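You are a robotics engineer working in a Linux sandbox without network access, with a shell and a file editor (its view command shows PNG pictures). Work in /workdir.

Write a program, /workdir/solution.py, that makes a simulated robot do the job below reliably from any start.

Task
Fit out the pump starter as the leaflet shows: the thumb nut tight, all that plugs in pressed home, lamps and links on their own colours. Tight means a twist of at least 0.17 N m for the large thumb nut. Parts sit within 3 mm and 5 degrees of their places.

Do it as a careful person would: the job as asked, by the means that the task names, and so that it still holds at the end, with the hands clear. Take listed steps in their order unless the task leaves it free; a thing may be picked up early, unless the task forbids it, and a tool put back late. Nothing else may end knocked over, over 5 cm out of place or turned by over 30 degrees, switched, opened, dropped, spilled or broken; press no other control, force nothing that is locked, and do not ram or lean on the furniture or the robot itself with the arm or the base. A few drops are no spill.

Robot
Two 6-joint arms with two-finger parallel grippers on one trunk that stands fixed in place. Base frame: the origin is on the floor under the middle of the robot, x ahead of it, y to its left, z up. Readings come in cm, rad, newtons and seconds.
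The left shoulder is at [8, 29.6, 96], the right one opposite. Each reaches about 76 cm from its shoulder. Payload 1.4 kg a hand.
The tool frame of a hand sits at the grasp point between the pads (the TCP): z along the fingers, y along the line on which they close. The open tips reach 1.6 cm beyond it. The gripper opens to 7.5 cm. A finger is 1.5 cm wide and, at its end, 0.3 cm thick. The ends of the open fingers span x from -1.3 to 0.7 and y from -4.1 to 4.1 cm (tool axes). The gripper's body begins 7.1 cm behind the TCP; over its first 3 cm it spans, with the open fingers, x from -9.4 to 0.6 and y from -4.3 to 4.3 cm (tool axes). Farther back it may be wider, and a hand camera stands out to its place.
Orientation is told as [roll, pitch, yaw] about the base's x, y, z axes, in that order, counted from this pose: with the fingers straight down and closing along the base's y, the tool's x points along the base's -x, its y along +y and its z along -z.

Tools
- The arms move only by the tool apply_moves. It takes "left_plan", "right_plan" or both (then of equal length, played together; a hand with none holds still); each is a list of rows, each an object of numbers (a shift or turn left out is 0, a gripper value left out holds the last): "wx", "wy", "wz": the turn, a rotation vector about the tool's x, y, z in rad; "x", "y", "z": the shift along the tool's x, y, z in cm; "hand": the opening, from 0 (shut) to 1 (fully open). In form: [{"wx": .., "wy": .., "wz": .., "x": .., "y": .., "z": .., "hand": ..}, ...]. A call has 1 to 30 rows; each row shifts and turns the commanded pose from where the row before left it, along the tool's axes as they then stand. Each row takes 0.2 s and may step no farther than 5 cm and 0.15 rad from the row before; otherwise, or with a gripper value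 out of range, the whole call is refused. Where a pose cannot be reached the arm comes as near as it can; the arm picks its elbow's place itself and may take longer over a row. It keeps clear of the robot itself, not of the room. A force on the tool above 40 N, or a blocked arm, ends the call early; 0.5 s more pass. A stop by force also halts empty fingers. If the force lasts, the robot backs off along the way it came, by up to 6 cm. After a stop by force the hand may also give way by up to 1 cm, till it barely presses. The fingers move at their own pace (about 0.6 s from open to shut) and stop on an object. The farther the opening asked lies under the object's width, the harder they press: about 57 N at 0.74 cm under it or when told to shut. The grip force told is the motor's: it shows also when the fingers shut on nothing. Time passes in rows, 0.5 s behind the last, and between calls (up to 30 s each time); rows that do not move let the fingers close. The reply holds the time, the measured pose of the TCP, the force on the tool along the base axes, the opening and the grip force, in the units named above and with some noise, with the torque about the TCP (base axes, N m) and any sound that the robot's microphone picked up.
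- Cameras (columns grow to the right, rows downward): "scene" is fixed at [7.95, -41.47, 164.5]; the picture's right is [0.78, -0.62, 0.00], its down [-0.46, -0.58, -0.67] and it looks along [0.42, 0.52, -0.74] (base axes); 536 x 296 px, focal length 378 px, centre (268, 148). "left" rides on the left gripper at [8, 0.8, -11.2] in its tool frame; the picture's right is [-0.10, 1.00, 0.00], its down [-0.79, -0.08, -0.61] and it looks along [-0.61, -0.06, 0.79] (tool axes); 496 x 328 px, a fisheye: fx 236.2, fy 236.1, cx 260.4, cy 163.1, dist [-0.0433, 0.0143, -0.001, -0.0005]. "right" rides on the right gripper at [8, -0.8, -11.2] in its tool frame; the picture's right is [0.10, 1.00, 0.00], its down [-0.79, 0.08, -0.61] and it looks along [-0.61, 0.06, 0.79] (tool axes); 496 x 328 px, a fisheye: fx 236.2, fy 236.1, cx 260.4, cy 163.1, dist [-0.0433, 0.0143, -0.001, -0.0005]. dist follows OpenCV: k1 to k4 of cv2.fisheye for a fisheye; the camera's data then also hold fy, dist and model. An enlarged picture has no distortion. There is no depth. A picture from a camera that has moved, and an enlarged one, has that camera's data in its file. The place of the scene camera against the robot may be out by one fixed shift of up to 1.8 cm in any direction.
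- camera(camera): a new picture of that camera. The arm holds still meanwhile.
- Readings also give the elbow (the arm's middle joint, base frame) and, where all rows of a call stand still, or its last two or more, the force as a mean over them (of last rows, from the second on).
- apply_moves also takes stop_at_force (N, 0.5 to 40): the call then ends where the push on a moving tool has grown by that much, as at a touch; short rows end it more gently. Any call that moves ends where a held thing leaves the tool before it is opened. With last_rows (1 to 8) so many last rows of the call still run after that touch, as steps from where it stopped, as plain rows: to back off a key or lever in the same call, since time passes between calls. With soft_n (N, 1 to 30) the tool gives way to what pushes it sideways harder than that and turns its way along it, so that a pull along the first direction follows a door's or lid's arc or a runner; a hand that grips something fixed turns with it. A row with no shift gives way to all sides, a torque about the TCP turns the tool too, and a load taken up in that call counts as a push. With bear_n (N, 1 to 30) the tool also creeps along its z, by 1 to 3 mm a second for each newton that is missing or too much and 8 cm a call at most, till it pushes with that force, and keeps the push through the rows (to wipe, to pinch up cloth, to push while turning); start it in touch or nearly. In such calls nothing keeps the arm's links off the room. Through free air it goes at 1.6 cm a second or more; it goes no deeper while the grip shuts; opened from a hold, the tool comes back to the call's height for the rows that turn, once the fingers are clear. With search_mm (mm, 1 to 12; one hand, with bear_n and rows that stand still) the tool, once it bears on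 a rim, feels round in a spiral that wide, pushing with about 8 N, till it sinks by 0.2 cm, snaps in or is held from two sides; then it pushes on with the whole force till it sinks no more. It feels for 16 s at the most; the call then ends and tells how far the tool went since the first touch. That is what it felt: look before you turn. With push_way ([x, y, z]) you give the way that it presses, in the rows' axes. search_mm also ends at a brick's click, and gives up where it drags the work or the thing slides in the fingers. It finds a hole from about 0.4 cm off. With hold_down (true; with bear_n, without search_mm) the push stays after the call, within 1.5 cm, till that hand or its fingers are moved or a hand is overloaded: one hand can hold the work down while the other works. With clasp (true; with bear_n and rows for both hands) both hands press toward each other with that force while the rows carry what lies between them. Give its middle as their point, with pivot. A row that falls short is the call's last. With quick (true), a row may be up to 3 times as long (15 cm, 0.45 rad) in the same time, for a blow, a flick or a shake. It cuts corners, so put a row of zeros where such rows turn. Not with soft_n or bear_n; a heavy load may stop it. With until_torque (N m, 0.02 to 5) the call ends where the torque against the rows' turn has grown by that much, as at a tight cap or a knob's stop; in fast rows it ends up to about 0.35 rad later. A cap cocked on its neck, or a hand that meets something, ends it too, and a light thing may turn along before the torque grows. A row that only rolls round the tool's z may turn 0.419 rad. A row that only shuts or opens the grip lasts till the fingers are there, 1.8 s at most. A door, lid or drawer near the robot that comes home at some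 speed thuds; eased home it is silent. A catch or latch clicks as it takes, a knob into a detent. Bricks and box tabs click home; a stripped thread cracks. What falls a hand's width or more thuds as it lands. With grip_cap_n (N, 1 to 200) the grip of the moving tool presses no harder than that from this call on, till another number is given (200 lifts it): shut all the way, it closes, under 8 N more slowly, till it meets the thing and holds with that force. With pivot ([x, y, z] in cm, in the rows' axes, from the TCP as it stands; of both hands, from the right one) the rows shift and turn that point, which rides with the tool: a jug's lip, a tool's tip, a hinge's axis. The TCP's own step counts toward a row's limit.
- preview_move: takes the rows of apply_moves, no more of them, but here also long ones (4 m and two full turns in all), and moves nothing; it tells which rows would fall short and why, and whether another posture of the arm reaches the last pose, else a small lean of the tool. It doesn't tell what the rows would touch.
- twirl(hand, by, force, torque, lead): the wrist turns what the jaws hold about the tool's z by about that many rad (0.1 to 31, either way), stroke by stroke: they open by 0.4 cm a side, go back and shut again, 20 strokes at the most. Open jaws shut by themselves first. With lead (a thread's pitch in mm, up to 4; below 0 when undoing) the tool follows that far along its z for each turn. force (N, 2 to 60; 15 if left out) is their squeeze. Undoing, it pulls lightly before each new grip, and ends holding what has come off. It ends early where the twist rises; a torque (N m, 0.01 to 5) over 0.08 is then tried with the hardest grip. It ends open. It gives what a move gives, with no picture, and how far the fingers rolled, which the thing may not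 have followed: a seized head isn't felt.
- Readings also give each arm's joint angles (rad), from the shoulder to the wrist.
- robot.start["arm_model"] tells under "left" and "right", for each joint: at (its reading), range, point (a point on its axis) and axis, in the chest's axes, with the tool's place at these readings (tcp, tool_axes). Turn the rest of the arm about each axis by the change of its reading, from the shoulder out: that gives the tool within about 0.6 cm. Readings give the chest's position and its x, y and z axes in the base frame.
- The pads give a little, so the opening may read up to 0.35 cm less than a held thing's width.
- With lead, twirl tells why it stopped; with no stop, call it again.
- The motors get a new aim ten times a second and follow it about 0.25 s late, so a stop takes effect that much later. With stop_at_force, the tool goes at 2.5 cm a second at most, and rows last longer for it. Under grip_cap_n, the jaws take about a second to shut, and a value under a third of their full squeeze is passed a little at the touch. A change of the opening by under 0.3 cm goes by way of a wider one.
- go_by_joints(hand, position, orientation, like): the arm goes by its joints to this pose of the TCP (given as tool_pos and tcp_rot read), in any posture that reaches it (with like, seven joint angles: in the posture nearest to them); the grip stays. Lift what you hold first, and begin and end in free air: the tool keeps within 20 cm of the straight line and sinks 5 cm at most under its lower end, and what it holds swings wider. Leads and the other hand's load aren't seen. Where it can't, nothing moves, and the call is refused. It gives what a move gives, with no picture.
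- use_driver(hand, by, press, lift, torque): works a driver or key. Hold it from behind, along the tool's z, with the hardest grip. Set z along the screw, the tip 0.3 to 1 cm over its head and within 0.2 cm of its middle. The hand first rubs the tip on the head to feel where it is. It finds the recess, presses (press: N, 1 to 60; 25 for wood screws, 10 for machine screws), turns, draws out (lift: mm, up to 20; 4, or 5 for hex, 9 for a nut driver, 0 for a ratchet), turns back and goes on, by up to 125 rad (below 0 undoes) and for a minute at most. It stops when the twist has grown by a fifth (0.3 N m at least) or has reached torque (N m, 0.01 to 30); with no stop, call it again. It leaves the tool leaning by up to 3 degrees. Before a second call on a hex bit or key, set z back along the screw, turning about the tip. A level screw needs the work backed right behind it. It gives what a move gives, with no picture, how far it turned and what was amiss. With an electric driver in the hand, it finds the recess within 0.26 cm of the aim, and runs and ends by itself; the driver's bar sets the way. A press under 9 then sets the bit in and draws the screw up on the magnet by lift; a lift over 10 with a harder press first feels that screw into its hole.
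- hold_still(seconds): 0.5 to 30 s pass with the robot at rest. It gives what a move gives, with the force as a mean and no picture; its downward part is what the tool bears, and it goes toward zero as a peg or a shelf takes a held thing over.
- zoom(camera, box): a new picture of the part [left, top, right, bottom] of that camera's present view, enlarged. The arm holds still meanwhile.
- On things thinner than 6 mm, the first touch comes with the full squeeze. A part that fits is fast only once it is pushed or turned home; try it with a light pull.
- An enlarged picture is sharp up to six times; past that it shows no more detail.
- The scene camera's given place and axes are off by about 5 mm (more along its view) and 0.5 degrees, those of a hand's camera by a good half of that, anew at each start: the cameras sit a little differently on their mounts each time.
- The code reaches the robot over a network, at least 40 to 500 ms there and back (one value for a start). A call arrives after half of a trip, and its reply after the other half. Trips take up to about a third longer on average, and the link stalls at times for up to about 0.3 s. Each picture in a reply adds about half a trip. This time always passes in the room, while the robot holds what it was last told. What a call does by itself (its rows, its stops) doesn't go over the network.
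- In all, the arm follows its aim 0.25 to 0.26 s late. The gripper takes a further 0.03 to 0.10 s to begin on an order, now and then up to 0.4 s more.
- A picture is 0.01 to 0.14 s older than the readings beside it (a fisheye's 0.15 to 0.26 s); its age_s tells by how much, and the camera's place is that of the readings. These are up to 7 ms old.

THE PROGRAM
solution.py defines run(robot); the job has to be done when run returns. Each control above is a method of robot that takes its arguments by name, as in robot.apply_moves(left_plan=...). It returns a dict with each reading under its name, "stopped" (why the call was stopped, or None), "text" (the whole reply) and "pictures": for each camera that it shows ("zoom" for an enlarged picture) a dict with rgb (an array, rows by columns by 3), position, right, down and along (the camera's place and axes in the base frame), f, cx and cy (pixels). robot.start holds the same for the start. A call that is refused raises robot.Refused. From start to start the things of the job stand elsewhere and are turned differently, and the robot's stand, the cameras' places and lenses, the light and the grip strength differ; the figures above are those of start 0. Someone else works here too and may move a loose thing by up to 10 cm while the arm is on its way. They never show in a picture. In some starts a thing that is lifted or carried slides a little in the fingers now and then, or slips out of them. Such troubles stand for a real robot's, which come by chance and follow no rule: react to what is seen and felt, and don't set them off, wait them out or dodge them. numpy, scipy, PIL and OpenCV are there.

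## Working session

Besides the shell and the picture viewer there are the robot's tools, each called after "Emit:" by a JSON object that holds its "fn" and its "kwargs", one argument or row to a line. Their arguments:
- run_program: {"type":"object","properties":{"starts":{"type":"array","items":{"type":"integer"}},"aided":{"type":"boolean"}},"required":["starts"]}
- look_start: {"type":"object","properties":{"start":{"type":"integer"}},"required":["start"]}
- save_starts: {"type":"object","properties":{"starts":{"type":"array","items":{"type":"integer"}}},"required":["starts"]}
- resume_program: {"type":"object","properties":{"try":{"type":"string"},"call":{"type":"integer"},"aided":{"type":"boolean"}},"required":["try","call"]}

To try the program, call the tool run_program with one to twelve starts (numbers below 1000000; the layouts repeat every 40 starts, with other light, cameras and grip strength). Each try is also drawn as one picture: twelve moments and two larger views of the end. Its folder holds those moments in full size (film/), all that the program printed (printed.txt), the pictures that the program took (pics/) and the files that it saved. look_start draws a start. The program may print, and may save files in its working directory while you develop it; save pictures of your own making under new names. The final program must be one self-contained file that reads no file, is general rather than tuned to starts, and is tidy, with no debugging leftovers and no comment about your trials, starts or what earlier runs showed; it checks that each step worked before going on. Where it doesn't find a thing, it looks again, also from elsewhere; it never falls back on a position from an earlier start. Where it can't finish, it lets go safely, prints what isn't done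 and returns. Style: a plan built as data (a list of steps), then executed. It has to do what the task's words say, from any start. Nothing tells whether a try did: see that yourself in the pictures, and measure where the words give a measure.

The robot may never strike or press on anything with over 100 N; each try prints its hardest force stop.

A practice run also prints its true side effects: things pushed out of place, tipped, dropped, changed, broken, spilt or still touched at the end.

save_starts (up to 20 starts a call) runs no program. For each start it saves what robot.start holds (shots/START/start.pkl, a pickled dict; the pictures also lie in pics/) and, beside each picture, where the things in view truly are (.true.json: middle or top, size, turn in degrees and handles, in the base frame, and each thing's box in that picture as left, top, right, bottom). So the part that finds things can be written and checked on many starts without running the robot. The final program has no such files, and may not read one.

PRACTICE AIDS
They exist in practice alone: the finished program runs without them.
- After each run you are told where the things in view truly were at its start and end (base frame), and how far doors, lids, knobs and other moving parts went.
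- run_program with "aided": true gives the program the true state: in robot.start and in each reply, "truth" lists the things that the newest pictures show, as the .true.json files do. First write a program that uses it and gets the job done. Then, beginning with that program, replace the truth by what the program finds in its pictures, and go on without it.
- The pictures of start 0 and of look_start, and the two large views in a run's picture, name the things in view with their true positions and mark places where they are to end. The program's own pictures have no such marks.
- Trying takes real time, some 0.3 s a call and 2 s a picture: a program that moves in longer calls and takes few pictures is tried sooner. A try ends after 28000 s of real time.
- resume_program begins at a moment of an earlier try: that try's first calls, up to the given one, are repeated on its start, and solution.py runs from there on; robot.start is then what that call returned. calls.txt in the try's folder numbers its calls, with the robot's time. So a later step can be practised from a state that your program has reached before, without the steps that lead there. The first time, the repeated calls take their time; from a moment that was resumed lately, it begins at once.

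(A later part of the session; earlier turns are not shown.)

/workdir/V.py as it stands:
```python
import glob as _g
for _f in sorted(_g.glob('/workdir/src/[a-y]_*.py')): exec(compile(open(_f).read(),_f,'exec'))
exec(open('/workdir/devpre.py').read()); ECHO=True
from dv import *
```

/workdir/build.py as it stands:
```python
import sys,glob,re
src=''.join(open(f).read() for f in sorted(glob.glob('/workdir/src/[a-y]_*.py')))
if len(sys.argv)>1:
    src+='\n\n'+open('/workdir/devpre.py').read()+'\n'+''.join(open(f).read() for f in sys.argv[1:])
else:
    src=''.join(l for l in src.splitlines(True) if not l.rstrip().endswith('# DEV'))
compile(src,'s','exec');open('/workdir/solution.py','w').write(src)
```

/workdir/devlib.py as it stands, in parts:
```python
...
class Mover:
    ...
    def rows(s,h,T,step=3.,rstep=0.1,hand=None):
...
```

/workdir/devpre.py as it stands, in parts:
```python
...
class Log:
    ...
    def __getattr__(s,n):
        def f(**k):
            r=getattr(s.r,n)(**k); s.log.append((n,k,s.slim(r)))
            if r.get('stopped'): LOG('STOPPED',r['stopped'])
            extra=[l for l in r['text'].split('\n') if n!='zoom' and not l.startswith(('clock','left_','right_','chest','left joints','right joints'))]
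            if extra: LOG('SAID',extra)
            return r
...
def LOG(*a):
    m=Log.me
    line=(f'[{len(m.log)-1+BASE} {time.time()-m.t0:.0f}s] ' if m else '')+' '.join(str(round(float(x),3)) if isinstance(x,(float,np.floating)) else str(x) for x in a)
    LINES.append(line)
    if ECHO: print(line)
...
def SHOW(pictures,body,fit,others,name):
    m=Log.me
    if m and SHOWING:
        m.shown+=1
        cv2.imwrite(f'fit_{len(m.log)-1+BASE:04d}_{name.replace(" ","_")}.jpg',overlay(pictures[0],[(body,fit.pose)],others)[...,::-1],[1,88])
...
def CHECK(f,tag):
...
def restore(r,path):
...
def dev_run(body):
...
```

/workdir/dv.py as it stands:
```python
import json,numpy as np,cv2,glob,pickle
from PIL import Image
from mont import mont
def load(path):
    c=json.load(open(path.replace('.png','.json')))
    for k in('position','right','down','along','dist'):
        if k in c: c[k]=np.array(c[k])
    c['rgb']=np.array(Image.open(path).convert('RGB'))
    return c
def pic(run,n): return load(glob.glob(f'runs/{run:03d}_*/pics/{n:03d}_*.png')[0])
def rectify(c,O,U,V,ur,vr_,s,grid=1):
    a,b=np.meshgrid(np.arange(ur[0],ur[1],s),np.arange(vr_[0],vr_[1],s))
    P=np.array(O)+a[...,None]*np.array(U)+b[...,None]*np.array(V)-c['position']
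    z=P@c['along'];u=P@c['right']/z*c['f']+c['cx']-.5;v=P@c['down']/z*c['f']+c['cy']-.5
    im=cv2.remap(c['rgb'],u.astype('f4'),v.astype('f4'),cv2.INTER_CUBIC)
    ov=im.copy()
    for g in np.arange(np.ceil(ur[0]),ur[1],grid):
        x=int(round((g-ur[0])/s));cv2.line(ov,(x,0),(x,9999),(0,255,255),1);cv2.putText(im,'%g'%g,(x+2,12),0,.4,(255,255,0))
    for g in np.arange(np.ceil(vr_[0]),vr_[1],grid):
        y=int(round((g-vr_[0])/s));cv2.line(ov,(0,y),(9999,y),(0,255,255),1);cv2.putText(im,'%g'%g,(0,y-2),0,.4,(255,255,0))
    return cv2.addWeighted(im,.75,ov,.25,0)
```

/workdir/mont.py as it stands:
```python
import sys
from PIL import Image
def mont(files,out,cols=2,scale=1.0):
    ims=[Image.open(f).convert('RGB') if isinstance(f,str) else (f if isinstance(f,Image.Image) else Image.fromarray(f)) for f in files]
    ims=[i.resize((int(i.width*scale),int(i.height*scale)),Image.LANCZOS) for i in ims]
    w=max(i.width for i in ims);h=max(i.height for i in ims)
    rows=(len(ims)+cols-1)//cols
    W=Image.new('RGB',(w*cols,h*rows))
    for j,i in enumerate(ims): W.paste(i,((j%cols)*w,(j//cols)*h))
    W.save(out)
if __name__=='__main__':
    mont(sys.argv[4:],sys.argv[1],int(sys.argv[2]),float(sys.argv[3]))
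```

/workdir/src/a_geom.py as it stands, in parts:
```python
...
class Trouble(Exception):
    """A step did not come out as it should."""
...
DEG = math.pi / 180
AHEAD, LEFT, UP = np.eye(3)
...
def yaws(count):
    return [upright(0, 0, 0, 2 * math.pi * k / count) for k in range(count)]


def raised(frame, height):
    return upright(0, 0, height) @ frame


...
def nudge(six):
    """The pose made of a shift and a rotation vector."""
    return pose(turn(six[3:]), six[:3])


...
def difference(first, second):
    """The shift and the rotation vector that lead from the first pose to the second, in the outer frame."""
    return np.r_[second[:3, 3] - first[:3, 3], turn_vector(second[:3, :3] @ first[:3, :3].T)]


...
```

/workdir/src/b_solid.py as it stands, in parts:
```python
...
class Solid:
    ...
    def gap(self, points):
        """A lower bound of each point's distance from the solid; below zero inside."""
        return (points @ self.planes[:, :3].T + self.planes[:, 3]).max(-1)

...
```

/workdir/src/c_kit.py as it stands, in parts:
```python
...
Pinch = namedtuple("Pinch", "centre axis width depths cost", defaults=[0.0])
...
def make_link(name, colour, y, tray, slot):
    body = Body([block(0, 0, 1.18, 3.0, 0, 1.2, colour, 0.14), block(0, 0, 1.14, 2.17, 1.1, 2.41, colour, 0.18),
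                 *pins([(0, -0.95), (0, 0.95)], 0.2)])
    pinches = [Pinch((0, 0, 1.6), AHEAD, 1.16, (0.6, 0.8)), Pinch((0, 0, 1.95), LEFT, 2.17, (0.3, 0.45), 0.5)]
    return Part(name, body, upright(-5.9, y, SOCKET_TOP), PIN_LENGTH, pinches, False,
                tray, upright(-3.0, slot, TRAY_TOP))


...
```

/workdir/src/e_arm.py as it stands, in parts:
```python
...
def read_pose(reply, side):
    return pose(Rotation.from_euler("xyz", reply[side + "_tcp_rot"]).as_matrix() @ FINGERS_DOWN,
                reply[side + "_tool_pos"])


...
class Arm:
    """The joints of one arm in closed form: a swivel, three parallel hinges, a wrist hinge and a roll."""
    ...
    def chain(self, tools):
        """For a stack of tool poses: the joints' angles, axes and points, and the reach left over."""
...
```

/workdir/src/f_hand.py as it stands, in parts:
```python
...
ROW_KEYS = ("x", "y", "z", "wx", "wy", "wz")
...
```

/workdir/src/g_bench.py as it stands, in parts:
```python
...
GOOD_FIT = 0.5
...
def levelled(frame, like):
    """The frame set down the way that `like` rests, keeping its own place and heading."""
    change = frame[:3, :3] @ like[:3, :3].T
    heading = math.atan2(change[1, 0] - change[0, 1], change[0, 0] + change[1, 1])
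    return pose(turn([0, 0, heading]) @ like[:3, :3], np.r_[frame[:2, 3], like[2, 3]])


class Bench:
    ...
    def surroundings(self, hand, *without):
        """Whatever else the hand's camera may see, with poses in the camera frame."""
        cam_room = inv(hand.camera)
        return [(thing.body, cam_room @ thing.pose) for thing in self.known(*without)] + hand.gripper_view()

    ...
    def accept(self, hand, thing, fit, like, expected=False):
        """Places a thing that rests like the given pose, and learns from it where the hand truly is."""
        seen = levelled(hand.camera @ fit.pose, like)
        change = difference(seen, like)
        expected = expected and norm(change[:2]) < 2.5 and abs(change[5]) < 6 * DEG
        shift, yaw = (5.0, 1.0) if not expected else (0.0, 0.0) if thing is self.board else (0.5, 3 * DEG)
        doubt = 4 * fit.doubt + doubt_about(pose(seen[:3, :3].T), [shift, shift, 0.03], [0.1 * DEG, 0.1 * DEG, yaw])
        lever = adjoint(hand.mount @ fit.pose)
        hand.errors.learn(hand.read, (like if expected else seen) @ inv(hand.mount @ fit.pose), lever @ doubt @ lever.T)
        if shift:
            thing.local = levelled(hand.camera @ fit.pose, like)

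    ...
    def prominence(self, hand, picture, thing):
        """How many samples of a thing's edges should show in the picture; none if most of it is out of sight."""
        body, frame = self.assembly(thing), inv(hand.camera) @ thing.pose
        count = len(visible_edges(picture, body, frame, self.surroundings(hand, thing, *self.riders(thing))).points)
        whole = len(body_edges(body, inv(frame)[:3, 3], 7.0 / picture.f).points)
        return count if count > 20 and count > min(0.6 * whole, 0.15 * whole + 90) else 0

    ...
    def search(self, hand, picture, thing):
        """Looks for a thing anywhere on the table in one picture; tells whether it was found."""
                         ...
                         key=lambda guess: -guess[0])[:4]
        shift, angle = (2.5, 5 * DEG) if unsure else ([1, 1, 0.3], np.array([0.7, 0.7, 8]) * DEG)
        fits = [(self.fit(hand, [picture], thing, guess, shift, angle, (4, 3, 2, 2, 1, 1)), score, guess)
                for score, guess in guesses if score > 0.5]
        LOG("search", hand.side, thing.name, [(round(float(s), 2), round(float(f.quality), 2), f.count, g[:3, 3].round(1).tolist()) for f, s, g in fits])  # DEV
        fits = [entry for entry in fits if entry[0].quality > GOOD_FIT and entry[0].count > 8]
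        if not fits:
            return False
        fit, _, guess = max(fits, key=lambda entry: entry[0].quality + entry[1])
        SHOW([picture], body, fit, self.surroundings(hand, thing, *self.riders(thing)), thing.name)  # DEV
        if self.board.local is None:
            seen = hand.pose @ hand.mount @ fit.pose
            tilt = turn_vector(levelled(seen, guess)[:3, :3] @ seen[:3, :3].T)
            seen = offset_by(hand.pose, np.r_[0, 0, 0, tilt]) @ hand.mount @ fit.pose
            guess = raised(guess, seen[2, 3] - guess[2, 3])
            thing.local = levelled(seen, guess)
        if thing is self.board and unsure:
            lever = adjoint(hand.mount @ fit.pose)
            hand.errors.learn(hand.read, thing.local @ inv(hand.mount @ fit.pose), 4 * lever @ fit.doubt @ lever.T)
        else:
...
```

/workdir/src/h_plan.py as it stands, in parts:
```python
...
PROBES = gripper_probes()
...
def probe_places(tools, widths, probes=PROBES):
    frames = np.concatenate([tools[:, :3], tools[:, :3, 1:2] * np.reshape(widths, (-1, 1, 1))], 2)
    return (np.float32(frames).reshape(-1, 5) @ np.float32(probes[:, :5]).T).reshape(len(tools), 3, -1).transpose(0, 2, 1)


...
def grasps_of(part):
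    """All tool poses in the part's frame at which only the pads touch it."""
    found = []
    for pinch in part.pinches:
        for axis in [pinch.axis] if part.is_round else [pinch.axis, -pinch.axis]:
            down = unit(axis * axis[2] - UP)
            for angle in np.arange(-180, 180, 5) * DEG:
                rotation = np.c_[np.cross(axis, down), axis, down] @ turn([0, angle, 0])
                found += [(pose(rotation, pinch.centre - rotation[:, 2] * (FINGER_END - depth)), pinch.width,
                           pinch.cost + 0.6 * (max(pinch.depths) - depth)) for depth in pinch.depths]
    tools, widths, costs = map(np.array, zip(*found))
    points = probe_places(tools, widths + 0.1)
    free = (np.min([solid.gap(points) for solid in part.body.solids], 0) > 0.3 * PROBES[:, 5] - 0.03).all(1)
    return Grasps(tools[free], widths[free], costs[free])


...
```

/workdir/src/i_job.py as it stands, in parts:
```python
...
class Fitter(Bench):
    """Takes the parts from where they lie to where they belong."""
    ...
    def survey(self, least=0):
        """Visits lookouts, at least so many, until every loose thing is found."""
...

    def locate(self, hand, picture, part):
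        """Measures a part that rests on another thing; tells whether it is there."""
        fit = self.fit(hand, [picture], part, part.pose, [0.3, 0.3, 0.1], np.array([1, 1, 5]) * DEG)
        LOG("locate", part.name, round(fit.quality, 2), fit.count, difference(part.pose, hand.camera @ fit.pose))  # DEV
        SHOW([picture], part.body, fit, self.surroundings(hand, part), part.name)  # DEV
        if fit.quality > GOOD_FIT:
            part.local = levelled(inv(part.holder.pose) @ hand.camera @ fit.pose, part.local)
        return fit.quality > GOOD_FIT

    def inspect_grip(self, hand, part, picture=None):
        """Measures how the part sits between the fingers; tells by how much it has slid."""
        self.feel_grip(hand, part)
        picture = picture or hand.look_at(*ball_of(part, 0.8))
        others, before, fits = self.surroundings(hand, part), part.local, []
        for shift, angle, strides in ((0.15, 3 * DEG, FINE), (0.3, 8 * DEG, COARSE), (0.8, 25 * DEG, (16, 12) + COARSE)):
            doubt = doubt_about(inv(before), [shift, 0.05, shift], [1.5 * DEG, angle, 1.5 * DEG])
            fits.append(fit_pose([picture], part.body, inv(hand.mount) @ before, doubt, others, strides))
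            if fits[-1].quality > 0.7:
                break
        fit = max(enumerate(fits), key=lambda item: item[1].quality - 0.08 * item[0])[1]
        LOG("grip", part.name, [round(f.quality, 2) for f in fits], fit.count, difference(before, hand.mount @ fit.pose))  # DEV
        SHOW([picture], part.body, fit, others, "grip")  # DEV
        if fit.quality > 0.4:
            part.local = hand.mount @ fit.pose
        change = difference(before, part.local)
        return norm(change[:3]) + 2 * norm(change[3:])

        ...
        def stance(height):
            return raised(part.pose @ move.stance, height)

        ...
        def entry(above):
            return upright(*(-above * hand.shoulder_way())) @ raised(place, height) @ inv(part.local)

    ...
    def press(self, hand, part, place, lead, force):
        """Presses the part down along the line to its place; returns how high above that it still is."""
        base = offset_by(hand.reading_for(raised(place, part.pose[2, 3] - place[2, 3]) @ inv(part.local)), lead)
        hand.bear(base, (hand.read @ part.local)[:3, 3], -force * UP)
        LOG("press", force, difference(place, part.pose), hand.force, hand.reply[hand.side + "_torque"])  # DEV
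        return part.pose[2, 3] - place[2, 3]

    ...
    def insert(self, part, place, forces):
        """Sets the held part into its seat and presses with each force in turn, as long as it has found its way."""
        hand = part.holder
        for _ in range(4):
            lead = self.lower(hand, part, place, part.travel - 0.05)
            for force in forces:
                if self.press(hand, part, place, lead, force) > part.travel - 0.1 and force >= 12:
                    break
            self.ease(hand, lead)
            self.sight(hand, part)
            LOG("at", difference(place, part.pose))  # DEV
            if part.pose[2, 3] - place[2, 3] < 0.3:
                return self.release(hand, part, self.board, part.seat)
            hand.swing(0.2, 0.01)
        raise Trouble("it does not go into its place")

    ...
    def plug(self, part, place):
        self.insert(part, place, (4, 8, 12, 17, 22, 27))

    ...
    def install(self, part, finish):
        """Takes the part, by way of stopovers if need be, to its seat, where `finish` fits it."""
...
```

```bash
cd /workdir; sed -i "s/'chest','left joints','right joints')/'chest','left joints','right joints','stops so far')/" devpre.py; sed -i 's/\[round(f.quality, 2) for f in fits\]/np.array([f.quality for f in fits]).round(2)/' src/i_job.py; sed -i "s/grep -vE '^ |^Trace|^\$'/grep -vE \"^ |^Trace|^\$|SAID ..stops so far: [0-9]+..\$\"/; s/s\/0\\\\.\/\\\\.\/g/s\/([^0-9])0\\\\.\/\\\\1\\\\.\/g; s\/np.float64\/\/g/" L; cat L; cat > t_block.py <<'E'
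import sys,pickle,re
from V import *
for run in sys.argv[1:]:
    log=pickle.load(open(run+'/log.pkl','rb')); st=log[0][2]
    aim={s:read_pose(st,s) for s in('left','right')}; arm={s:Arm(st,s) for s in aim}
    for i,(n,k,r) in enumerate(log):
        if n!='apply_moves': continue
        s='left' if 'left_plan' in k else 'right'; rows=k[s+'_plan']; stop=r['stopped']
        m=int(re.search(r'in row (\d+)',r['text']).group(1)) if stop else len(rows)
        for row in rows[:m]: aim[s]=aim[s]@nudge([row.get(q,0.) for q in ROW_KEYS])
        rd=read_pose(r,s); d=difference(rd,aim[s])
        if stop or norm(d[:3])>3 or 'snap' in r['text']:
            print(i,'STOP' if stop else '    ','snap' if 'snap' in r['text'] else '    ',m,len(rows),d,round(norm(d[:3]),1),round(norm(d[3:]),2),arm[s].chain(aim[s][None])[0][0]-arm[s].chain(rd[None])[0][0],r[s+'_force'])
        if stop: aim[s]=rd
E
python t_block.py runs/014_start4 runs/014_start1 | sed -E 's/ +/ /g' | cut -c1-170; python mont.py v/a.png 3 0.8 runs/014_start1/fit_0092_fuse_block.jpg runs/014_start2/fit_0040_fuse_block.jpg runs/014_start3/fit_0090_fuse_block.jpg
```

```text
#!/bin/bash
# L run start [grep pattern]
grep -vE "^ |^Trace|^$|SAID ..stops so far: [0-9]+..$" runs/$(printf %03d $1)_start$2/lines.txt | grep -E "${3:-.}" | sed -E 's/ +/ /g; s/\[ /[/g; s/ \]/]/g; s/ [0-9]+s\]/]/; s/([^0-9])0\./\1\./g; s/np.float64//g' | cut -c1-${W:-190}
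81 7 7 [-3.676 1.434 -5.135 0.07 0.169 -0.013] 6.5 0.18 [-0.002 0.046 0.033 0.104 0.023 -0.005] [-0.6, 1.0, 4.1]
82 4 4 [-5.796 2.497 -7.842 0.11 0.26 -0.014] 10.1 0.28 [-0.002 0.08 0.044 0.159 0.032 -0.007] [3.5, -0.8, 10.1]
83 STOP 5 5 [ -9.207 3.776 -11.561 0.157 0.396 -0.024] 15.3 0.43 [-0.003 0.125 0.071 0.231 0.057 -0.012] [-2.5, 0.4, 1.8]
84 STOP snap 17 17 [-12.493 5.324 -13.67 0.22 0.525 -0.031] 19.3 0.57 [-0.005 0.164 0.066 0.338 0.066 -0.006] [-5.5, 5.3, 0.5]
85 STOP 20 20 [-16.03 7.056 -16.243 0.282 0.656 -0.033] 23.9 0.71 [-0.007 0.217 0.073 0.422 0.074 -0.004] [-7.0, 5.0, 3.0]
92 1 1 [ 0.97 -0.29 2.985 -0.027 -0.075 0.01 ] 3.2 0.08 [-0.001 -0.057 0.035 -0.058 -0.017 0.001] [0.3, -0.1, -1.3]
93 1 1 [ 1.042 -0.283 3.107 -0.031 -0.082 0.011] 3.3 0.09 [-0. -0.06 0.042 -0.069 -0.017 0.002] [-4.5, 2.1, -0.5]
94 6 6 [ 0.872 -0.096 3.35 -0.031 -0.082 0.011] 3.5 0.09 [ 0.001 -0.072 0.055 -0.07 -0.016 0.003] [-1.7, 1.9, -1.9]
121 4 4 [ 0.953 0.083 3.008 -0.021 -0.07 0.016] 3.2 0.07 [ 0.003 -0.059 0.042 -0.056 -0.024 0.007] [-1.4, 1.1, -1.7]
122 4 4 [ 1.081 -0.04 3.218 -0.029 -0.078 0.017] 3.4 0.08 [ 0.003 -0.061 0.044 -0.066 -0.023 0.005] [-1.4, 1.5, -2.1]
123 4 4 [ 1.13 -0.091 3.365 -0.031 -0.083 0.018] 3.6 0.09 [ 0.002 -0.063 0.044 -0.069 -0.025 0.004] [4.4, -2.6, -1.4]
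124 4 4 [ 1.131 -0.131 3.391 -0.034 -0.086 0.019] 3.6 0.09 [ 0.002 -0.067 0.053 -0.079 -0.025 0.003] [-1.7, 1.1, -1.6]
128 4 4 [ 1.04 -0.015 3.237 -0.03 -0.085 0.023] 3.4 0.09 [ 0.001 -0.067 0.06 -0.081 -0.031 0.002] [3.2, -3.2, -1.1]
129 4 4 [ 1.176 -0.04 3.432 -0.028 -0.09 0.02 ] 3.6 0.1 [ 0.001 -0.064 0.05 -0.079 -0.031 0.008] [4.1, -3.4, -1.2]
130 4 4 [ 1.189 -0.078 3.451 -0.028 -0.091 0.018] 3.7 0.1 [ 0.001 -0.065 0.051 -0.082 -0.03 0.01 ] [3.5, -2.4, -1.3]
131 4 4 [ 1.181 0.057 3.2 -0.019 -0.084 0.021] 3.4 0.09 [ 0.002 -0.054 0.033 -0.065 -0.034 0.011] [-1.3, 1.0, -2.0]
138 7 7 [-2.117 1.857 -3.492 0.074 0.102 0.005] 4.5 0.13 [ 0.005 0.014 0.052 0.058 -0.004 0.004] [0.9, 0.0, 3.4]
139 STOP 7 7 [-4.588 2.863 -7.202 0.125 0.221 -0.009] 9.0 0.25 [ 0.003 0.056 0.057 0.141 0.022 -0.002] [1.3, 0.0, 0.1]
140 STOP 15 15 [ -7.526 4.401 -10.248 0.197 0.35 -0.015] 13.5 0.4 [ 0.001 0.099 0.046 0.257 0.033 -0.004] [-2.2, 1.5, 4.7]
141 STOP 19 19 [-10.728 6.214 -13.691 0.276 0.478 -0.028] 18.5 0.55 [-0.001 0.156 0.047 0.346 0.042 0.005] [-7.3, 5.3, 0.2]
142 STOP snap 23 23 [-14.216 8.22 -16.046 0.35 0.603 -0.035] 23.0 0.7 [-0.004 0.192 0.068 0.433 0.049 0.009] [-6.5, 5.1, 1.2]
143 7 7 [ 1.109 -0.128 3.221 -0.027 -0.082 0.015] 3.4 0.09 [ 0.001 -0.053 0.033 -0.067 -0.025 0.01 ] [5.4, -2.6, -2.6]
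146 4 4 [ 1.039 -0.068 3.041 -0.025 -0.079 0.015] 3.2 0.08 [ 0.001 -0.053 0.038 -0.069 -0.024 0.01 ] [0.2, 0.1, -1.8]
192 3 3 [-2.324 1.208 -2.208 0.03 0.08 0.015] 3.4 0.09 [ 0.005 -0.001 0.069 0.02 -0.003 -0.01 ] [1.4, 0.1, 4.8]
193 3 3 [-3.907 1.74 -4.167 0.054 0.148 0.013] 6.0 0.16 [ 0.004 0.03 0.077 0.053 0.001 -0.01 ] [2.0, -1.7, 6.7]
194 3 3 [-6.046 2.515 -6.333 0.083 0.238 0.011] 9.1 0.25 [ 0.005 0.068 0.083 0.101 0.008 -0.01 ] [-1.8, 0.0, 11.9]
195 STOP snap 3 3 [-8.913 3.364 -8.728 0.114 0.347 0.007] 12.9 0.37 [ 0.004 0.107 0.103 0.157 0.02 -0.01 ] [2.6, -0.8, 2.4]
196 STOP 14 14 [-11.718 4.338 -10.575 0.152 0.473 0.009] 16.4 0.5 [ 0.005 0.162 0.078 0.258 0.031 -0.014] [-1.6, 0.8, 4.9]
246 3 3 [-2.318 0.646 -3.445 0.029 0.101 0.01 ] 4.2 0.11 [-0.001 0.051 0.023 0.032 -0.004 -0.01 ] [1.0, 0.1, 9.3]
247 3 3 [-3.955 1.057 -5.106 0.044 0.165 0.011] 6.5 0.17 [-0.001 0.075 0.04 0.057 -0. -0.012] [2.8, -0.8, 11.9]
248 snap 3 3 [-5.972 1.569 -6.821 0.062 0.242 0.009] 9.2 0.25 [-0.001 0.105 0.052 0.094 0.005 -0.012] [1.3, 0.3, 17.8]
249 3 3 [-7.944 2.093 -8.893 0.08 0.314 0.009] 12.1 0.32 [-0.001 0.148 0.063 0.114 0.009 -0.012] [-1.9, 1.2, 22.2]
250 3 3 [ -9.948 2.667 -10.153 0.096 0.379 0.009] 14.5 0.39 [ 0. 0.173 0.083 0.135 0.012 -0.012] [1.7, -0.8, 28.1]
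251 STOP 1 13 [ -9.965 2.467 -10.754 0.091 0.385 0.01 ] 14.9 0.4 [-0.002 0.173 0.092 0.131 0.017 -0.016] [-1.3, 0.5, 5.2]
296 3 3 [-1.915 -1.022 -2.42 -0.044 0.082 -0. ] 3.3 0.09 [0. 0.021 0.021 0.051 0. 0. ] [-1.8, -0.5, 2.1]
297 3 3 [-3.811 -2.12 -4.944 -0.088 0.16 -0.001] 6.6 0.18 [-0.001 0.051 0.042 0.09 0.002 -0.001] [1.9, 1.4, 7.5]
298 snap 3 3 [-5.745 -3.133 -6.786 -0.131 0.235 -0.001] 9.4 0.27 [ 0. 0.077 0.05 0.142 0.005 -0.001] [0.2, 0.8, 11.3]
299 STOP 4 4 [ -8.658 -4.826 -10.232 -0.191 0.342 -0. ] 14.2 0.39 [-0.001 0.127 0.081 0.184 0.006 -0.004] [-0.8, -1.7, 1.7]
300 STOP 15 15 [-11.556 -6.427 -12.033 -0.255 0.458 0.001] 17.9 0.52 [-0.001 0.167 0.074 0.283 0.007 -0.006] [-2.3, -2.8, 2.9]
301 STOP 19 19 [-14.599 -8.123 -13.801 -0.32 0.576 -0.002] 21.7 0.66 [-0.002 0.215 0.069 0.375 0.01 -0.003] [-6.3, -3.3, 0.7]
350 6 6 [-2.556 1.799 -3.479 0.076 0.113 0.003] 4.7 0.14 [ 0.002 0.041 0.023 0.072 -0.013 0.005] [1.3, -1.1, 7.4]
351 snap 6 6 [-4.271 2.735 -5.578 0.115 0.179 0.005] 7.5 0.21 [ 0.002 0.068 0.042 0.103 -0.015 0.004] [1.9, -1.5, 12.1]
352 7 7 [-6.456 3.944 -8.213 0.159 0.264 0.004] 11.2 0.31 [ 0.003 0.111 0.058 0.139 -0.014 0.004] [-1.9, 1.1, 18.0]
353 STOP 7 7 [ -9.249 5.411 -11.161 0.215 0.371 0.005] 15.5 0.43 [ 0.003 0.161 0.075 0.193 -0.012 0.002] [-2.5, 1.4, 4.0]
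354 STOP 16 16 [-12.042 6.907 -12.543 0.272 0.482 0.004] 18.7 0.55 [ 0.003 0.198 0.072 0.283 -0.009 0.002] [-4.8, 3.0, 1.4]
404 3 3 [-2.69 1.392 -3.653 0.048 0.112 0.005] 4.7 0.12 [ 0.003 0.037 0.044 0.041 0.004 -0.004] [0.3, -0.4, 8.5]
405 snap 3 3 [-4.323 2.197 -5.415 0.079 0.18 0.004] 7.3 0.2 [ 0.004 0.066 0.048 0.084 0.006 -0.002] [-3.8, 1.8, 10.8]
406 4 4 [-6.692 3.225 -8.043 0.117 0.264 0.002] 10.9 0.29 [ 0.003 0.103 0.078 0.108 0.009 -0.002] [0.1, 0.6, 18.8]
407 STOP 3 3 [ -9.488 4.428 -10.819 0.164 0.379 0.001] 15.1 0.41 [ 0.003 0.159 0.077 0.177 0.015 -0.004] [-1.6, 1.3, 4.7]
408 STOP 16 16 [-12.423 5.776 -12.092 0.214 0.491 -0.007] 18.3 0.54 [0.003 0.189 0.085 0.26 0.021 0.005] [-3.1, 2.1, 2.8]
67 6 6 [-1.66 0.726 -2.946 0.029 0.084 -0.003] 3.5 0.09 [ 0.002 0.031 0.011 0.047 0.015 -0.007] [-2.1, 1.2, 3.3]
68 7 7 [-3.682 1.574 -5.998 0.066 0.173 -0.007] 7.2 0.18 [ 0.001 0.067 0.026 0.094 0.024 -0.01 ] [-1.0, 0.4, 7.7]
69 STOP 7 7 [-6.149 2.579 -8.811 0.094 0.273 -0.015] 11.1 0.29 [ 0.003 0.089 0.061 0.141 0.049 -0.014] [1.9, -1.4, 0.3]
70 STOP snap 17 17 [ -9.184 3.905 -11.61 0.151 0.396 -0.023] 15.3 0.42 [ 0.001 0.135 0.053 0.236 0.06 -0.01 ] [-1.4, 0.2, 1.8]
71 STOP 20 20 [-12.579 5.5 -14.703 0.21 0.526 -0.024] 20.1 0.57 [-0. 0.193 0.05 0.323 0.069 -0.011] [-3.1, 3.4, 0.5]
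72 STOP 21 21 [-16.085 7.099 -16.802 0.266 0.656 -0.026] 24.3 0.71 [-0.002 0.24 0.049 0.418 0.081 -0.01 ] [-6.6, 3.3, 4.0]
```

View /workdir/v/a.png

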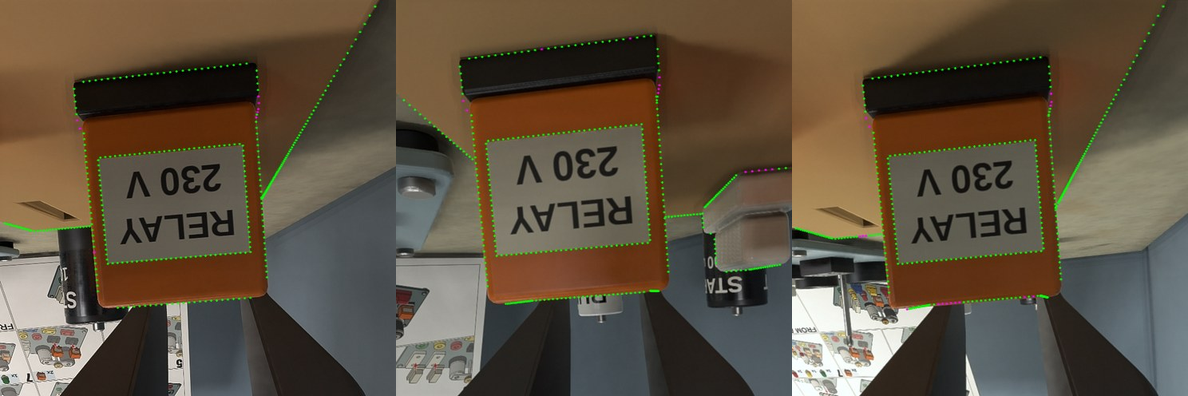

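```bash
cd /workdir; ./L 14 4 | tail -12; ./L 14 4 'lined|lowered|\] at |confirm|settled' | tail -36; ls runs/014_start4/fit_04[23]*; python mont.py v/a.png 3 0.8 $(ls runs/014_start4/fit_04[23]* | tail -3)
```

```text
[420] taking blue link 1.135 left 1 [40.287 -5.038 78.586 -.465 2.582 .125]
[420] path left 3 .84
[424] track left board .88 181 [-.09 -.041 -.186 -.001 .009 .001]
[424] track left lamp block .97 145 [.021 -.011 .1 -.003 .005 .002]
[424] track left strap rest .81 47 [-.042 -.079 -.096 . -.002 -.005]
[424] taking blue link 1.139 left 1 [40.343 -5.04 78.586 -.468 2.582 .125]
[429] track left lamp block .97 280 [-.014 -.035 .06 -.001 .004 .001]
[429] locate blue link .98 55 [.032 .013 -.008 .002 .001 .009]
[432] settled [-.01 -.046 -.082 .003 -. -.001]
[433] closed 2.83 2.17 59.1 [-.011 -.029 .009 .001 -.002 -.001]
[433] Traceback (most recent call last):
<run_path>.Trouble: the fingers did not close on it
[44] settled [.08 -.004 -.005 -.009 -.001 -.]
[72] lined up [.146 -.134 1.393 -.002 . -.003]
[79] lowered [-.04 .001 .682 .009 .009 -.002]
[88] at [-.016 -.007 -.022 -.022 -.004 -.003]
[96] confirm first fuse carrier .81 60 [-.055 .035 .064 -.005 .019 -.006]
[106] settled [.023 .043 .097 -. -.003 -.003]
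[130] lined up [-.018 -.004 1.079 . .005 .002]
[136] lowered [-.12 -.063 .742 . .005 -.002]
[145] at [.057 -.042 .04 -.04 -.02 -.014]
[150] confirm second fuse carrier .85 66 [-.025 .026 .006 -.014 .008 -.004]
[161] settled [-.051 .006 .006 -. -.001 .001]
[184] lined up [.067 -.05 1.149 -.005 -.005 -.008]
[190] lowered [-.118 .061 .715 -.001 .005 -.008]
[199] at [-.012 .005 .002 -.025 -.04 -.007]
[204] confirm first relay .61 58 [.002 .021 .015 -.011 -.039 .002]
[225] settled [-.194 .084 -.142 -.002 .007 -.]
[241] lined up [.001 -.013 1.168 -.002 .007 -.005]
[244] lowered [.055 -.107 .734 -.004 .004 -.004]
[253] at [.059 -.038 -.09 . -.013 -.007]
[262] confirm second relay .92 91 [.033 .003 -.02 .008 -.006 .001]
[274] settled [-.081 .037 .082 .001 .001 -.]
[292] lined up [.084 -.019 1.018 -.001 -.001 -.001]
[295] lowered [.125 .052 .726 .009 -. -.003]
[304] at [.122 .073 -.085 .024 -.021 -.003]
[312] confirm green lamp .94 63 [.004 -.002 .041 .009 -.016 -.002]
[326] settled [-.09 .017 -.095 .003 -.002 -.003]
[345] lined up [.127 .017 1.113 .004 -.001 .002]
[348] lowered [.07 -.08 .727 .003 .007 .002]
[357] at [.041 -.035 -.039 -.009 -.011 -.002]
[365] confirm yellow lamp .95 63 [.025 -.019 -.002 .003 -.008 -.]
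[379] settled [.023 -.089 .03 .002 -.004 -.001]
[399] lined up [.089 .003 1.143 .002 -.002 .003]
[402] lowered [.07 -.082 .737 -.001 .005 .002]
[412] at [.065 -.016 -.056 -.021 -.013 .006]
[420] confirm red lamp .92 60 [.051 -.023 -.033 -.025 .002 -.]
[432] settled [-.01 -.046 -.082 .003 -. -.001]
runs/014_start4/fit_0420_board.jpg
runs/014_start4/fit_0420_confirm.jpg
runs/014_start4/fit_0424_board.jpg
runs/014_start4/fit_0424_lamp_block.jpg
runs/014_start4/fit_0424_strap_rest.jpg
runs/014_start4/fit_0429_blue_link.jpg
runs/014_start4/fit_0429_lamp_block.jpg
```

View /workdir/v/a.png

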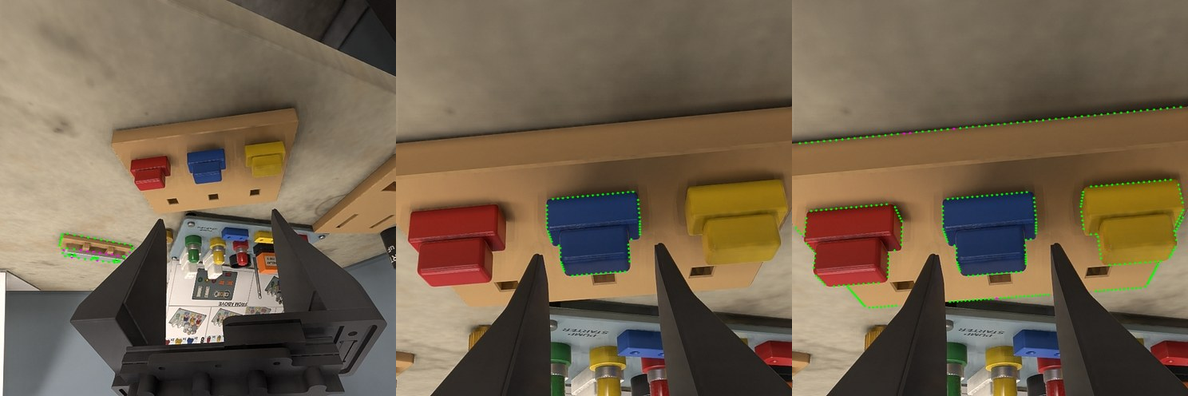

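```bash
cd /workdir
python - <<'E'
s=open('src/c_kit.py').read()
s=s.replace('''    pinches = [Pinch((0, 0, 1.6), AHEAD, 1.16, (0.6, 0.8)), Pinch((0, 0, 1.95), LEFT, 2.17, (0.3, 0.45), 0.5)]
''','''    pinches = [Pinch((0, 0, 1.6), AHEAD, 1.16, (0.6, 0.8)), Pinch((0, 0, 0.85), LEFT, 3.0, (0.15, 0.3, 0.45), 0.3)]
''')
open('src/c_kit.py','w').write(s)
s=open('src/h_plan.py').read()
s=s.replace('''    points = probe_places(tools, widths + 0.1)
    free = (np.min([solid.gap(points) for solid in part.body.solids], 0) > 0.3 * PROBES[:, 5] - 0.03).all(1)
''','''    free = np.ones(len(tools), bool)
    for sink in (0, 0.12):
        points = probe_places(raised(tools, -sink), widths + 0.1 + sink)
        free &= (np.min([solid.gap(points) for solid in part.body.solids], 0) > 0.3 * PROBES[:, 5] - 0.03).all(1)
''')
open('src/h_plan.py','w').write(s)
s=open('src/i_job.py').read()
a=s.index('    def locate'); b=s.index('    def inspect_grip')
s=s[:a]+'''    def locate(self, hand, picture, part):
        """Measures a part that rests on another thing; tells whether it is there, or at least may be hidden there."""
        if not self.prominence(hand, picture, part):
            return True
        fit = self.fit(hand, [picture], part, part.pose, [0.3, 0.3, 0.1], np.array([1, 1, 5]) * DEG)
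        LOG("locate", part.name, round(fit.quality, 2), fit.count, difference(part.pose, hand.camera @ fit.pose))  # DEV
        SHOW([picture], part.body, fit, self.surroundings(hand, part), part.name)  # DEV
        if fit.quality > GOOD_FIT:
            part.local = levelled(inv(part.holder.pose) @ hand.camera @ fit.pose, part.local)
        return fit.quality > GOOD_FIT

'''+s[b:]
s=s.replace('''                if self.press(hand, part, place, lead, force) > part.travel - 0.1 and force >= 12:
                    break
''','''                height = self.press(hand, part, place, lead, force)
                if "snap" in hand.reply["text"] or force > 7 and height > part.travel - 0.15:
                    break
''')
s=s.replace("(4, 8, 12, 17, 22, 27)","(4, 8, 12, 16, 20, 25, 30)")
open('src/i_job.py','w').write(s)
s=open('src/g_bench.py').read()
s=s.replace('''        seen = levelled(hand.camera @ fit.pose, like)
        change''','''        seen = levelled(hand.camera @ fit.pose, like)
        change''')
s=s.replace('''        fit, _, guess = max(fits, key=lambda entry: entry[0].quality + entry[1])
''','''        fit, _, guess = max(fits, key=lambda entry: entry[0].quality + entry[1])
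        if thing.name == "strap rest" and guess[0, 0] < 0:
            fit, guess = fit._replace(pose=fit.pose @ yaws(2)[1]), guess @ yaws(2)[1]
''')
open('src/g_bench.py','w').write(s)
E
cat > x1.py <<'E'
def body(r):
    f=Fitter(r); f.survey(4); CHECK(f,'surveyed')
    for name in ('run capacitor','start capacitor','strap'):
        f.install(f.things[name],Fitter.stand)
    def fin(f,part,place): raise Trouble('stop')
    f.install(f.things['thumb nut'],fin)
run=dev_run(body)
E
python build.py x1.py
```

```text
(no output)
```

Emit:
{"fn": "run_program", "kwargs": {
  "starts": [1,2,3,4]
}}

```text
start 1: the program ran to its end; ended at 297 s after 223 calls; force stops 0; side effects: ps start is still touched; picture: runs/015_start1/film.png
truly, at the start (base frame, cm): start capacitor middle [59.9, 27.9, 77.6], turned -93.0 degrees; run capacitor middle [69.0, 26.8, 77.6], turned -87.0 degrees; capacitor strap middle [69.1, -15.7, 76.0], turned -108.0 degrees; fuse carrier middle [50.1, 34.4, 76.5], turned -86.0 degrees; plug-in relay middle [42.4, 33.8, 76.7], turned -86.0 degrees; fuse carrier middle [50.5, 28.8, 76.5], turned -86.0 degrees; plug-in relay middle [42.8, 28.2, 76.7], turned -86.0 degrees; red pilot lamp middle [47.1, -10.0, 76.3], turned -77.0 degrees; red link plug middle [42.3, -15.8, 76.2], turned -77.0 degrees; yellow pilot lamp middle [48.1, -14.3, 76.3], turned -77.0 degrees; yellow link plug middle [40.3, -6.8, 76.2], turned -77.0 degrees; green pilot lamp middle [46.2, -5.7, 76.3], turned -77.0 degrees; blue link plug middle [41.3, -11.3, 76.2], turned -77.0 degrees; large thumb nut middle [60.7, -16.1, 74.7], turned -85.0 degrees; brown mailer left front ear middle [41.8, -39.5, 74.1], turned to -0.0 degrees (shut 90.0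, open 0.0); fuse block middle [46.7, 31.3, 74.7], turned -86.0 degrees
truly, at the end (base frame, cm): start capacitor middle [65.3, 15.8, 80.5], turned -145.0 degrees; run capacitor middle [65.1, 9.4, 78.8], turned -47.0 degrees; capacitor strap middle [69.1, -15.7, 76.0], turned -108.0 degrees; fuse carrier middle [50.1, 34.4, 76.5], turned -86.0 degrees; plug-in relay middle [42.4, 33.8, 76.7], turned -86.0 degrees; fuse carrier middle [50.5, 28.8, 76.5], turned -86.0 degrees; plug-in relay middle [42.8, 28.2, 76.7], turned -86.0 degrees; red pilot lamp middle [47.1, -10.0, 76.3], turned -77.0 degrees; red link plug middle [42.3, -15.8, 76.2], turned -77.0 degrees; yellow pilot lamp middle [48.1, -14.3, 76.3], turned -77.0 degrees; yellow link plug middle [40.3, -6.8, 76.2], turned -77.0 degrees; green pilot lamp middle [46.2, -5.7, 76.3], turned -77.0 degrees; blue link plug middle [41.3, -11.3, 76.2], turned -77.0 degrees; large thumb nut middle [60.7, -16.1, 74.7], turned -85.0 degrees; pump starter leaflet middle [85.9, 12.5, 87.3], turned -94.0 degrees; fuse block middle [46.7, 31.3, 74.7], turned -86.0 degrees
truly, parts that move: brown mailer left front ear turns from 90 (shut) to 0 (open) degrees: -0 at the start, -0 to -0 on the way, -0 at the end; brown mailer left inner wall turns from 90 (shut) to 0 (open) degrees: 0 at the start, 0 to 0 on the way, 0 at the end
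ack (most recent call last):
  File "solution.py", line 1693, in run
    try: body(r)
         ~~~~^^^
  File "solution.py", line 1702, in body
    f.install(f.things[name],Fitter.stand)
    ~~~~~~~~~^^^^^^^^^^^^^^^^^^^^^^^^^^^^^
  File "solution.py", line 1620, in install
    finish(self, part, place)
    ~~~~~~^^^^^^^^^^^^^^^^^^^
  File "solution.py", line 1596, in stand
    self.insert(part, place, (3, 6, 9))
    ~~~~~~~~~~~^^^^^^^^^^^^^^^^^^^^^^^^
  File "solution.py", line 1593, in insert
    raise Trouble("it does not go into its place")
<run_path>.Trouble: it does not go into its place

start 2: the program ran to its end; ended at 271 s after 175 calls; force stops 0; side effects: ps run is still touched; picture: runs/015_start2/film.png
truly, at the start (base frame, cm): start capacitor middle [58.1, 38.5, 77.6], turned -73.0 degrees; run capacitor middle [65.7, 31.8, 77.6], turned -104.0 degrees; capacitor strap middle [66.7, -9.9, 76.0], turned -115.0 degrees; fuse carrier middle [50.7, 29.8, 76.5], turned -55.0 degrees; plug-in relay middle [44.3, 25.4, 76.7], turned -55.0 degrees; fuse carrier middle [53.9, 25.2, 76.5], turned -55.0 degrees; plug-in relay middle [47.5, 20.8, 76.7], turned -55.0 degrees; red pilot lamp middle [52.7, -15.4, 76.3], turned -86.0 degrees; red link plug middle [47.1, -20.4, 76.2], turned -86.0 degrees; yellow pilot lamp middle [53.1, -19.8, 76.3], turned -86.0 degrees; yellow link plug middle [46.4, -11.3, 76.2], turned -86.0 degrees; green pilot lamp middle [52.4, -11.0, 76.3], turned -86.0 degrees; blue link plug middle [46.8, -15.9, 76.2], turned -86.0 degrees; large thumb nut middle [59.3, -8.6, 74.7], turned -105.0 degrees; fuse block middle [49.4, 25.5, 74.7], turned -55.0 degrees; lamp block middle [49.8, -15.6, 74.7],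 turned -86.0 degrees
truly, at the end (base frame, cm): start capacitor middle [58.1, 38.5, 77.6], turned -73.0 degrees; run capacitor middle [65.2, 9.4, 79.5], turned -149.0 degrees; capacitor strap middle [66.7, -9.9, 76.0], turned -115.0 degrees; fuse carrier middle [50.7, 29.8, 76.5], turned -55.0 degrees; plug-in relay middle [44.3, 25.4, 76.7], turned -55.0 degrees; fuse carrier middle [53.9, 25.2, 76.5], turned -55.0 degrees; plug-in relay middle [47.5, 20.8, 76.7], turned -55.0 degrees; red pilot lamp middle [52.7, -15.4, 76.3], turned -86.0 degrees; red link plug middle [47.1, -20.4, 76.2], turned -86.0 degrees; yellow pilot lamp middle [53.1, -19.8, 76.3], turned -86.0 degrees; yellow link plug middle [46.4, -11.3, 76.2], turned -86.0 degrees; green pilot lamp middle [52.4, -11.0, 76.3], turned -86.0 degrees; blue link plug middle [46.8, -15.9, 76.2], turned -86.0 degrees; large thumb nut middle [59.3, -8.6, 74.7], turned -105.0 degrees; pump starter leaflet middle [85.8, 4.8, 87.3], turned -95.0 degrees; strap rest middle [66.7, -9.9, 74.8], turned -115.0 degrees
truly, parts that move: brown mailer left front ear turns from 90 (shut) to 0 (open) degrees: -0 at the start, -0 to -0 on the way, -0 at the end; brown mailer left inner wall turns from 90 (shut) to 0 (open) degrees: 0 at the start, 0 to 0 on the way, 0 at the end
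ack (most recent call last):
  File "solution.py", line 1693, in run
    try: body(r)
         ~~~~^^^
  File "solution.py", line 1702, in body
    f.install(f.things[name],Fitter.stand)
    ~~~~~~~~~^^^^^^^^^^^^^^^^^^^^^^^^^^^^^
  File "solution.py", line 1620, in install
    finish(self, part, place)
    ~~~~~~^^^^^^^^^^^^^^^^^^^
  File "solution.py", line 1596, in stand
    self.insert(part, place, (3, 6, 9))
    ~~~~~~~~~~~^^^^^^^^^^^^^^^^^^^^^^^^
  File "solution.py", line 1593, in insert
    raise Trouble("it does not go into its place")
<run_path>.Trouble: it does not go into its place

start 3: the program ran to its end; ended at 278 s after 147 calls; force stops 0; side effects: ps rest is still touched; picture: runs/015_start3/film.png
truly, at the start (base frame, cm): start capacitor middle [74.2, 30.3, 77.6], turned -57.0 degrees; run capacitor middle [64.5, 24.3, 77.6], turned -66.0 degrees; capacitor strap middle [65.2, -10.3, 76.0], turned -85.0 degrees; fuse carrier middle [49.0, 33.3, 76.5], turned -104.0 degrees; plug-in relay middle [41.4, 35.2, 76.7], turned -104.0 degrees; fuse carrier middle [47.6, 27.8, 76.5], turned -104.0 degrees; plug-in relay middle [40.0, 29.8, 76.7], turned -104.0 degrees; red pilot lamp middle [51.0, -11.2, 76.3], turned -95.0 degrees; red link plug middle [44.7, -15.3, 76.2], turned -95.0 degrees; yellow pilot lamp middle [50.6, -15.6, 76.3], turned -95.0 degrees; yellow link plug middle [45.5, -6.1, 76.2], turned -95.0 degrees; green pilot lamp middle [51.4, -6.8, 76.3], turned -95.0 degrees; blue link plug middle [45.1, -10.7, 76.2], turned -95.0 degrees; large thumb nut middle [57.9, -14.5, 74.7], turned -52.0 degrees; brown mailer left front ear middle [41.8, -39.5, 74.1], turned to -0.0 degrees (shut 90.0, open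 0.0); fuse block middle [44.8, 31.4, 74.7], turned -104.0 degrees
truly, at the end (base frame, cm): start capacitor middle [65.1, 15.8, 78.8], turned -97.0 degrees; run capacitor middle [65.1, 9.4, 78.8], turned -151.0 degrees; capacitor strap middle [65.6, -9.3, 76.0], turned -101.0 degrees; fuse carrier middle [49.0, 33.3, 76.5], turned -104.0 degrees; plug-in relay middle [41.4, 35.2, 76.7], turned -104.0 degrees; fuse carrier middle [47.6, 27.8, 76.5], turned -104.0 degrees; plug-in relay middle [40.0, 29.8, 76.7], turned -104.0 degrees; red pilot lamp middle [51.0, -11.2, 76.3], turned -95.0 degrees; red link plug middle [44.7, -15.3, 76.2], turned -95.0 degrees; yellow pilot lamp middle [50.6, -15.6, 76.3], turned -95.0 degrees; yellow link plug middle [45.5, -6.1, 76.2], turned -95.0 degrees; green pilot lamp middle [51.4, -6.8, 76.3], turned -95.0 degrees; blue link plug middle [45.1, -10.7, 76.2], turned -95.0 degrees; large thumb nut middle [57.9, -14.5, 74.7], turned -52.0 degrees; strap rest middle [66.8, -9.1, 74.8], turned -48.0 degrees; lamp block middle [48.1, -10.9, 74.7], turned -95.0 degrees
truly, parts that move: brown mailer left front ear turns from 90 (shut) to 0 (open) degrees: -0 at the start, -0 to -0 on the way, -0 at the end; brown mailer left inner wall turns from 90 (shut) to 0 (open) degrees: 0 at the start, 0 to 0 on the way, 0 at the end
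Traceback (most recent call last):
  File "solution.py", line 1693, in run
    try: body(r)
         ~~~~^^^
  File "solution.py", line 1702, in body
    f.install(f.things[name],Fitter.stand)
    ~~~~~~~~~^^^^^^^^^^^^^^^^^^^^^^^^^^^^^
  File "solution.py", line 1616, in install
    self.take(part, move)
    ~~~~~~~~~^^^^^^^^^^^^
  File "solution.py", line 1523, in take
    raise Trouble("the fingers did not close on it")
<run_path>.Trouble: the fingers did not close on it

start 4: the program ran to its end; ended at 444 s after 365 calls; force stops 0; side effects: ps strap is still touched; picture: runs/015_start4/film.png
truly, at the start (base frame, cm): start capacitor middle [51.2, 32.7, 77.6], turned -108.0 degrees; run capacitor middle [64.8, 25.5, 77.6], turned -60.0 degrees; capacitor strap middle [66.4, -15.5, 76.0], turned -107.0 degrees; fuse carrier middle [47.3, 23.7, 76.5], turned -80.0 degrees; plug-in relay middle [39.6, 22.3, 76.7], turned -80.0 degrees; fuse carrier middle [48.3, 18.2, 76.5], turned -80.0 degrees; plug-in relay middle [40.6, 16.8, 76.7], turned -80.0 degrees; red pilot lamp middle [47.2, -1.8, 76.3], turned -65.0 degrees; red link plug middle [43.7, -8.5, 76.2], turned -65.0 degrees; yellow pilot lamp middle [49.1, -5.8, 76.3], turned -65.0 degrees; yellow link plug middle [39.8, -0.2, 76.2], turned -65.0 degrees; green pilot lamp middle [45.3, 2.2, 76.3], turned -65.0 degrees; blue link plug middle [41.8, -4.4, 76.2], turned -65.0 degrees; large thumb nut middle [59.2, -5.5, 74.7], turned -124.0 degrees; brown mailer left front ear middle [41.8, -39.5, 74.1], turned to -0.0 degrees (shut 90.0, open 0.0); fuse block middle [44.2, 20.3, 74.7], turned -80.0 degrees
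truly, at the end (base frame, cm): start capacitor middle [65.1, 15.8, 78.8], turned -114.0 degrees; run capacitor middle [65.1, 9.4, 78.8], turned -78.0 degrees; capacitor strap middle [65.0, 13.7, 83.7], turned -90.0 degrees; fuse carrier middle [47.3, 23.7, 76.5], turned -80.0 degrees; plug-in relay middle [39.6, 22.3, 76.7], turned -80.0 degrees; fuse carrier middle [48.3, 18.2, 76.5], turned -80.0 degrees; plug-in relay middle [40.6, 16.8, 76.7], turned -80.0 degrees; red pilot lamp middle [47.2, -1.8, 76.3], turned -65.0 degrees; red link plug middle [43.7, -8.5, 76.2], turned -65.0 degrees; yellow pilot lamp middle [49.1, -5.8, 76.3], turned -65.0 degrees; yellow link plug middle [39.8, -0.2, 76.2], turned -65.0 degrees; green pilot lamp middle [45.3, 2.2, 76.3], turned -65.0 degrees; blue link plug middle [41.8, -4.4, 76.2], turned -65.0 degrees; large thumb nut middle [59.2, -5.5, 74.7], turned -124.0 degrees; pump starter leaflet middle [84.5, 16.1, 87.3], turned -102.0 degrees; fuse block middle [44.2, 20.3, 74.7], turned -80.0 degrees
truly, parts that move: brown mailer left front ear turns from 90 (shut) to 0 (open) degrees: -0 at the start, -0 to -0 on the way, -0 at the end; brown mailer left inner wall turns from 90 (shut) to 0 (open) degrees: 0 at the start, 0 to 0 on the way, 0 at the end
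ack (most recent call last):
  File "solution.py", line 1693, in run
    try: body(r)
         ~~~~^^^
  File "solution.py", line 1702, in body
    f.install(f.things[name],Fitter.stand)
    ~~~~~~~~~^^^^^^^^^^^^^^^^^^^^^^^^^^^^^
  File "solution.py", line 1620, in install
    finish(self, part, place)
    ~~~~~~^^^^^^^^^^^^^^^^^^^
  File "solution.py", line 1596, in stand
    self.insert(part, place, (3, 6, 9))
    ~~~~~~~~~~~^^^^^^^^^^^^^^^^^^^^^^^^
  File "solution.py", line 1593, in insert
    raise Trouble("it does not go into its place")
<run_path>.Trouble: it does not go into its place
```

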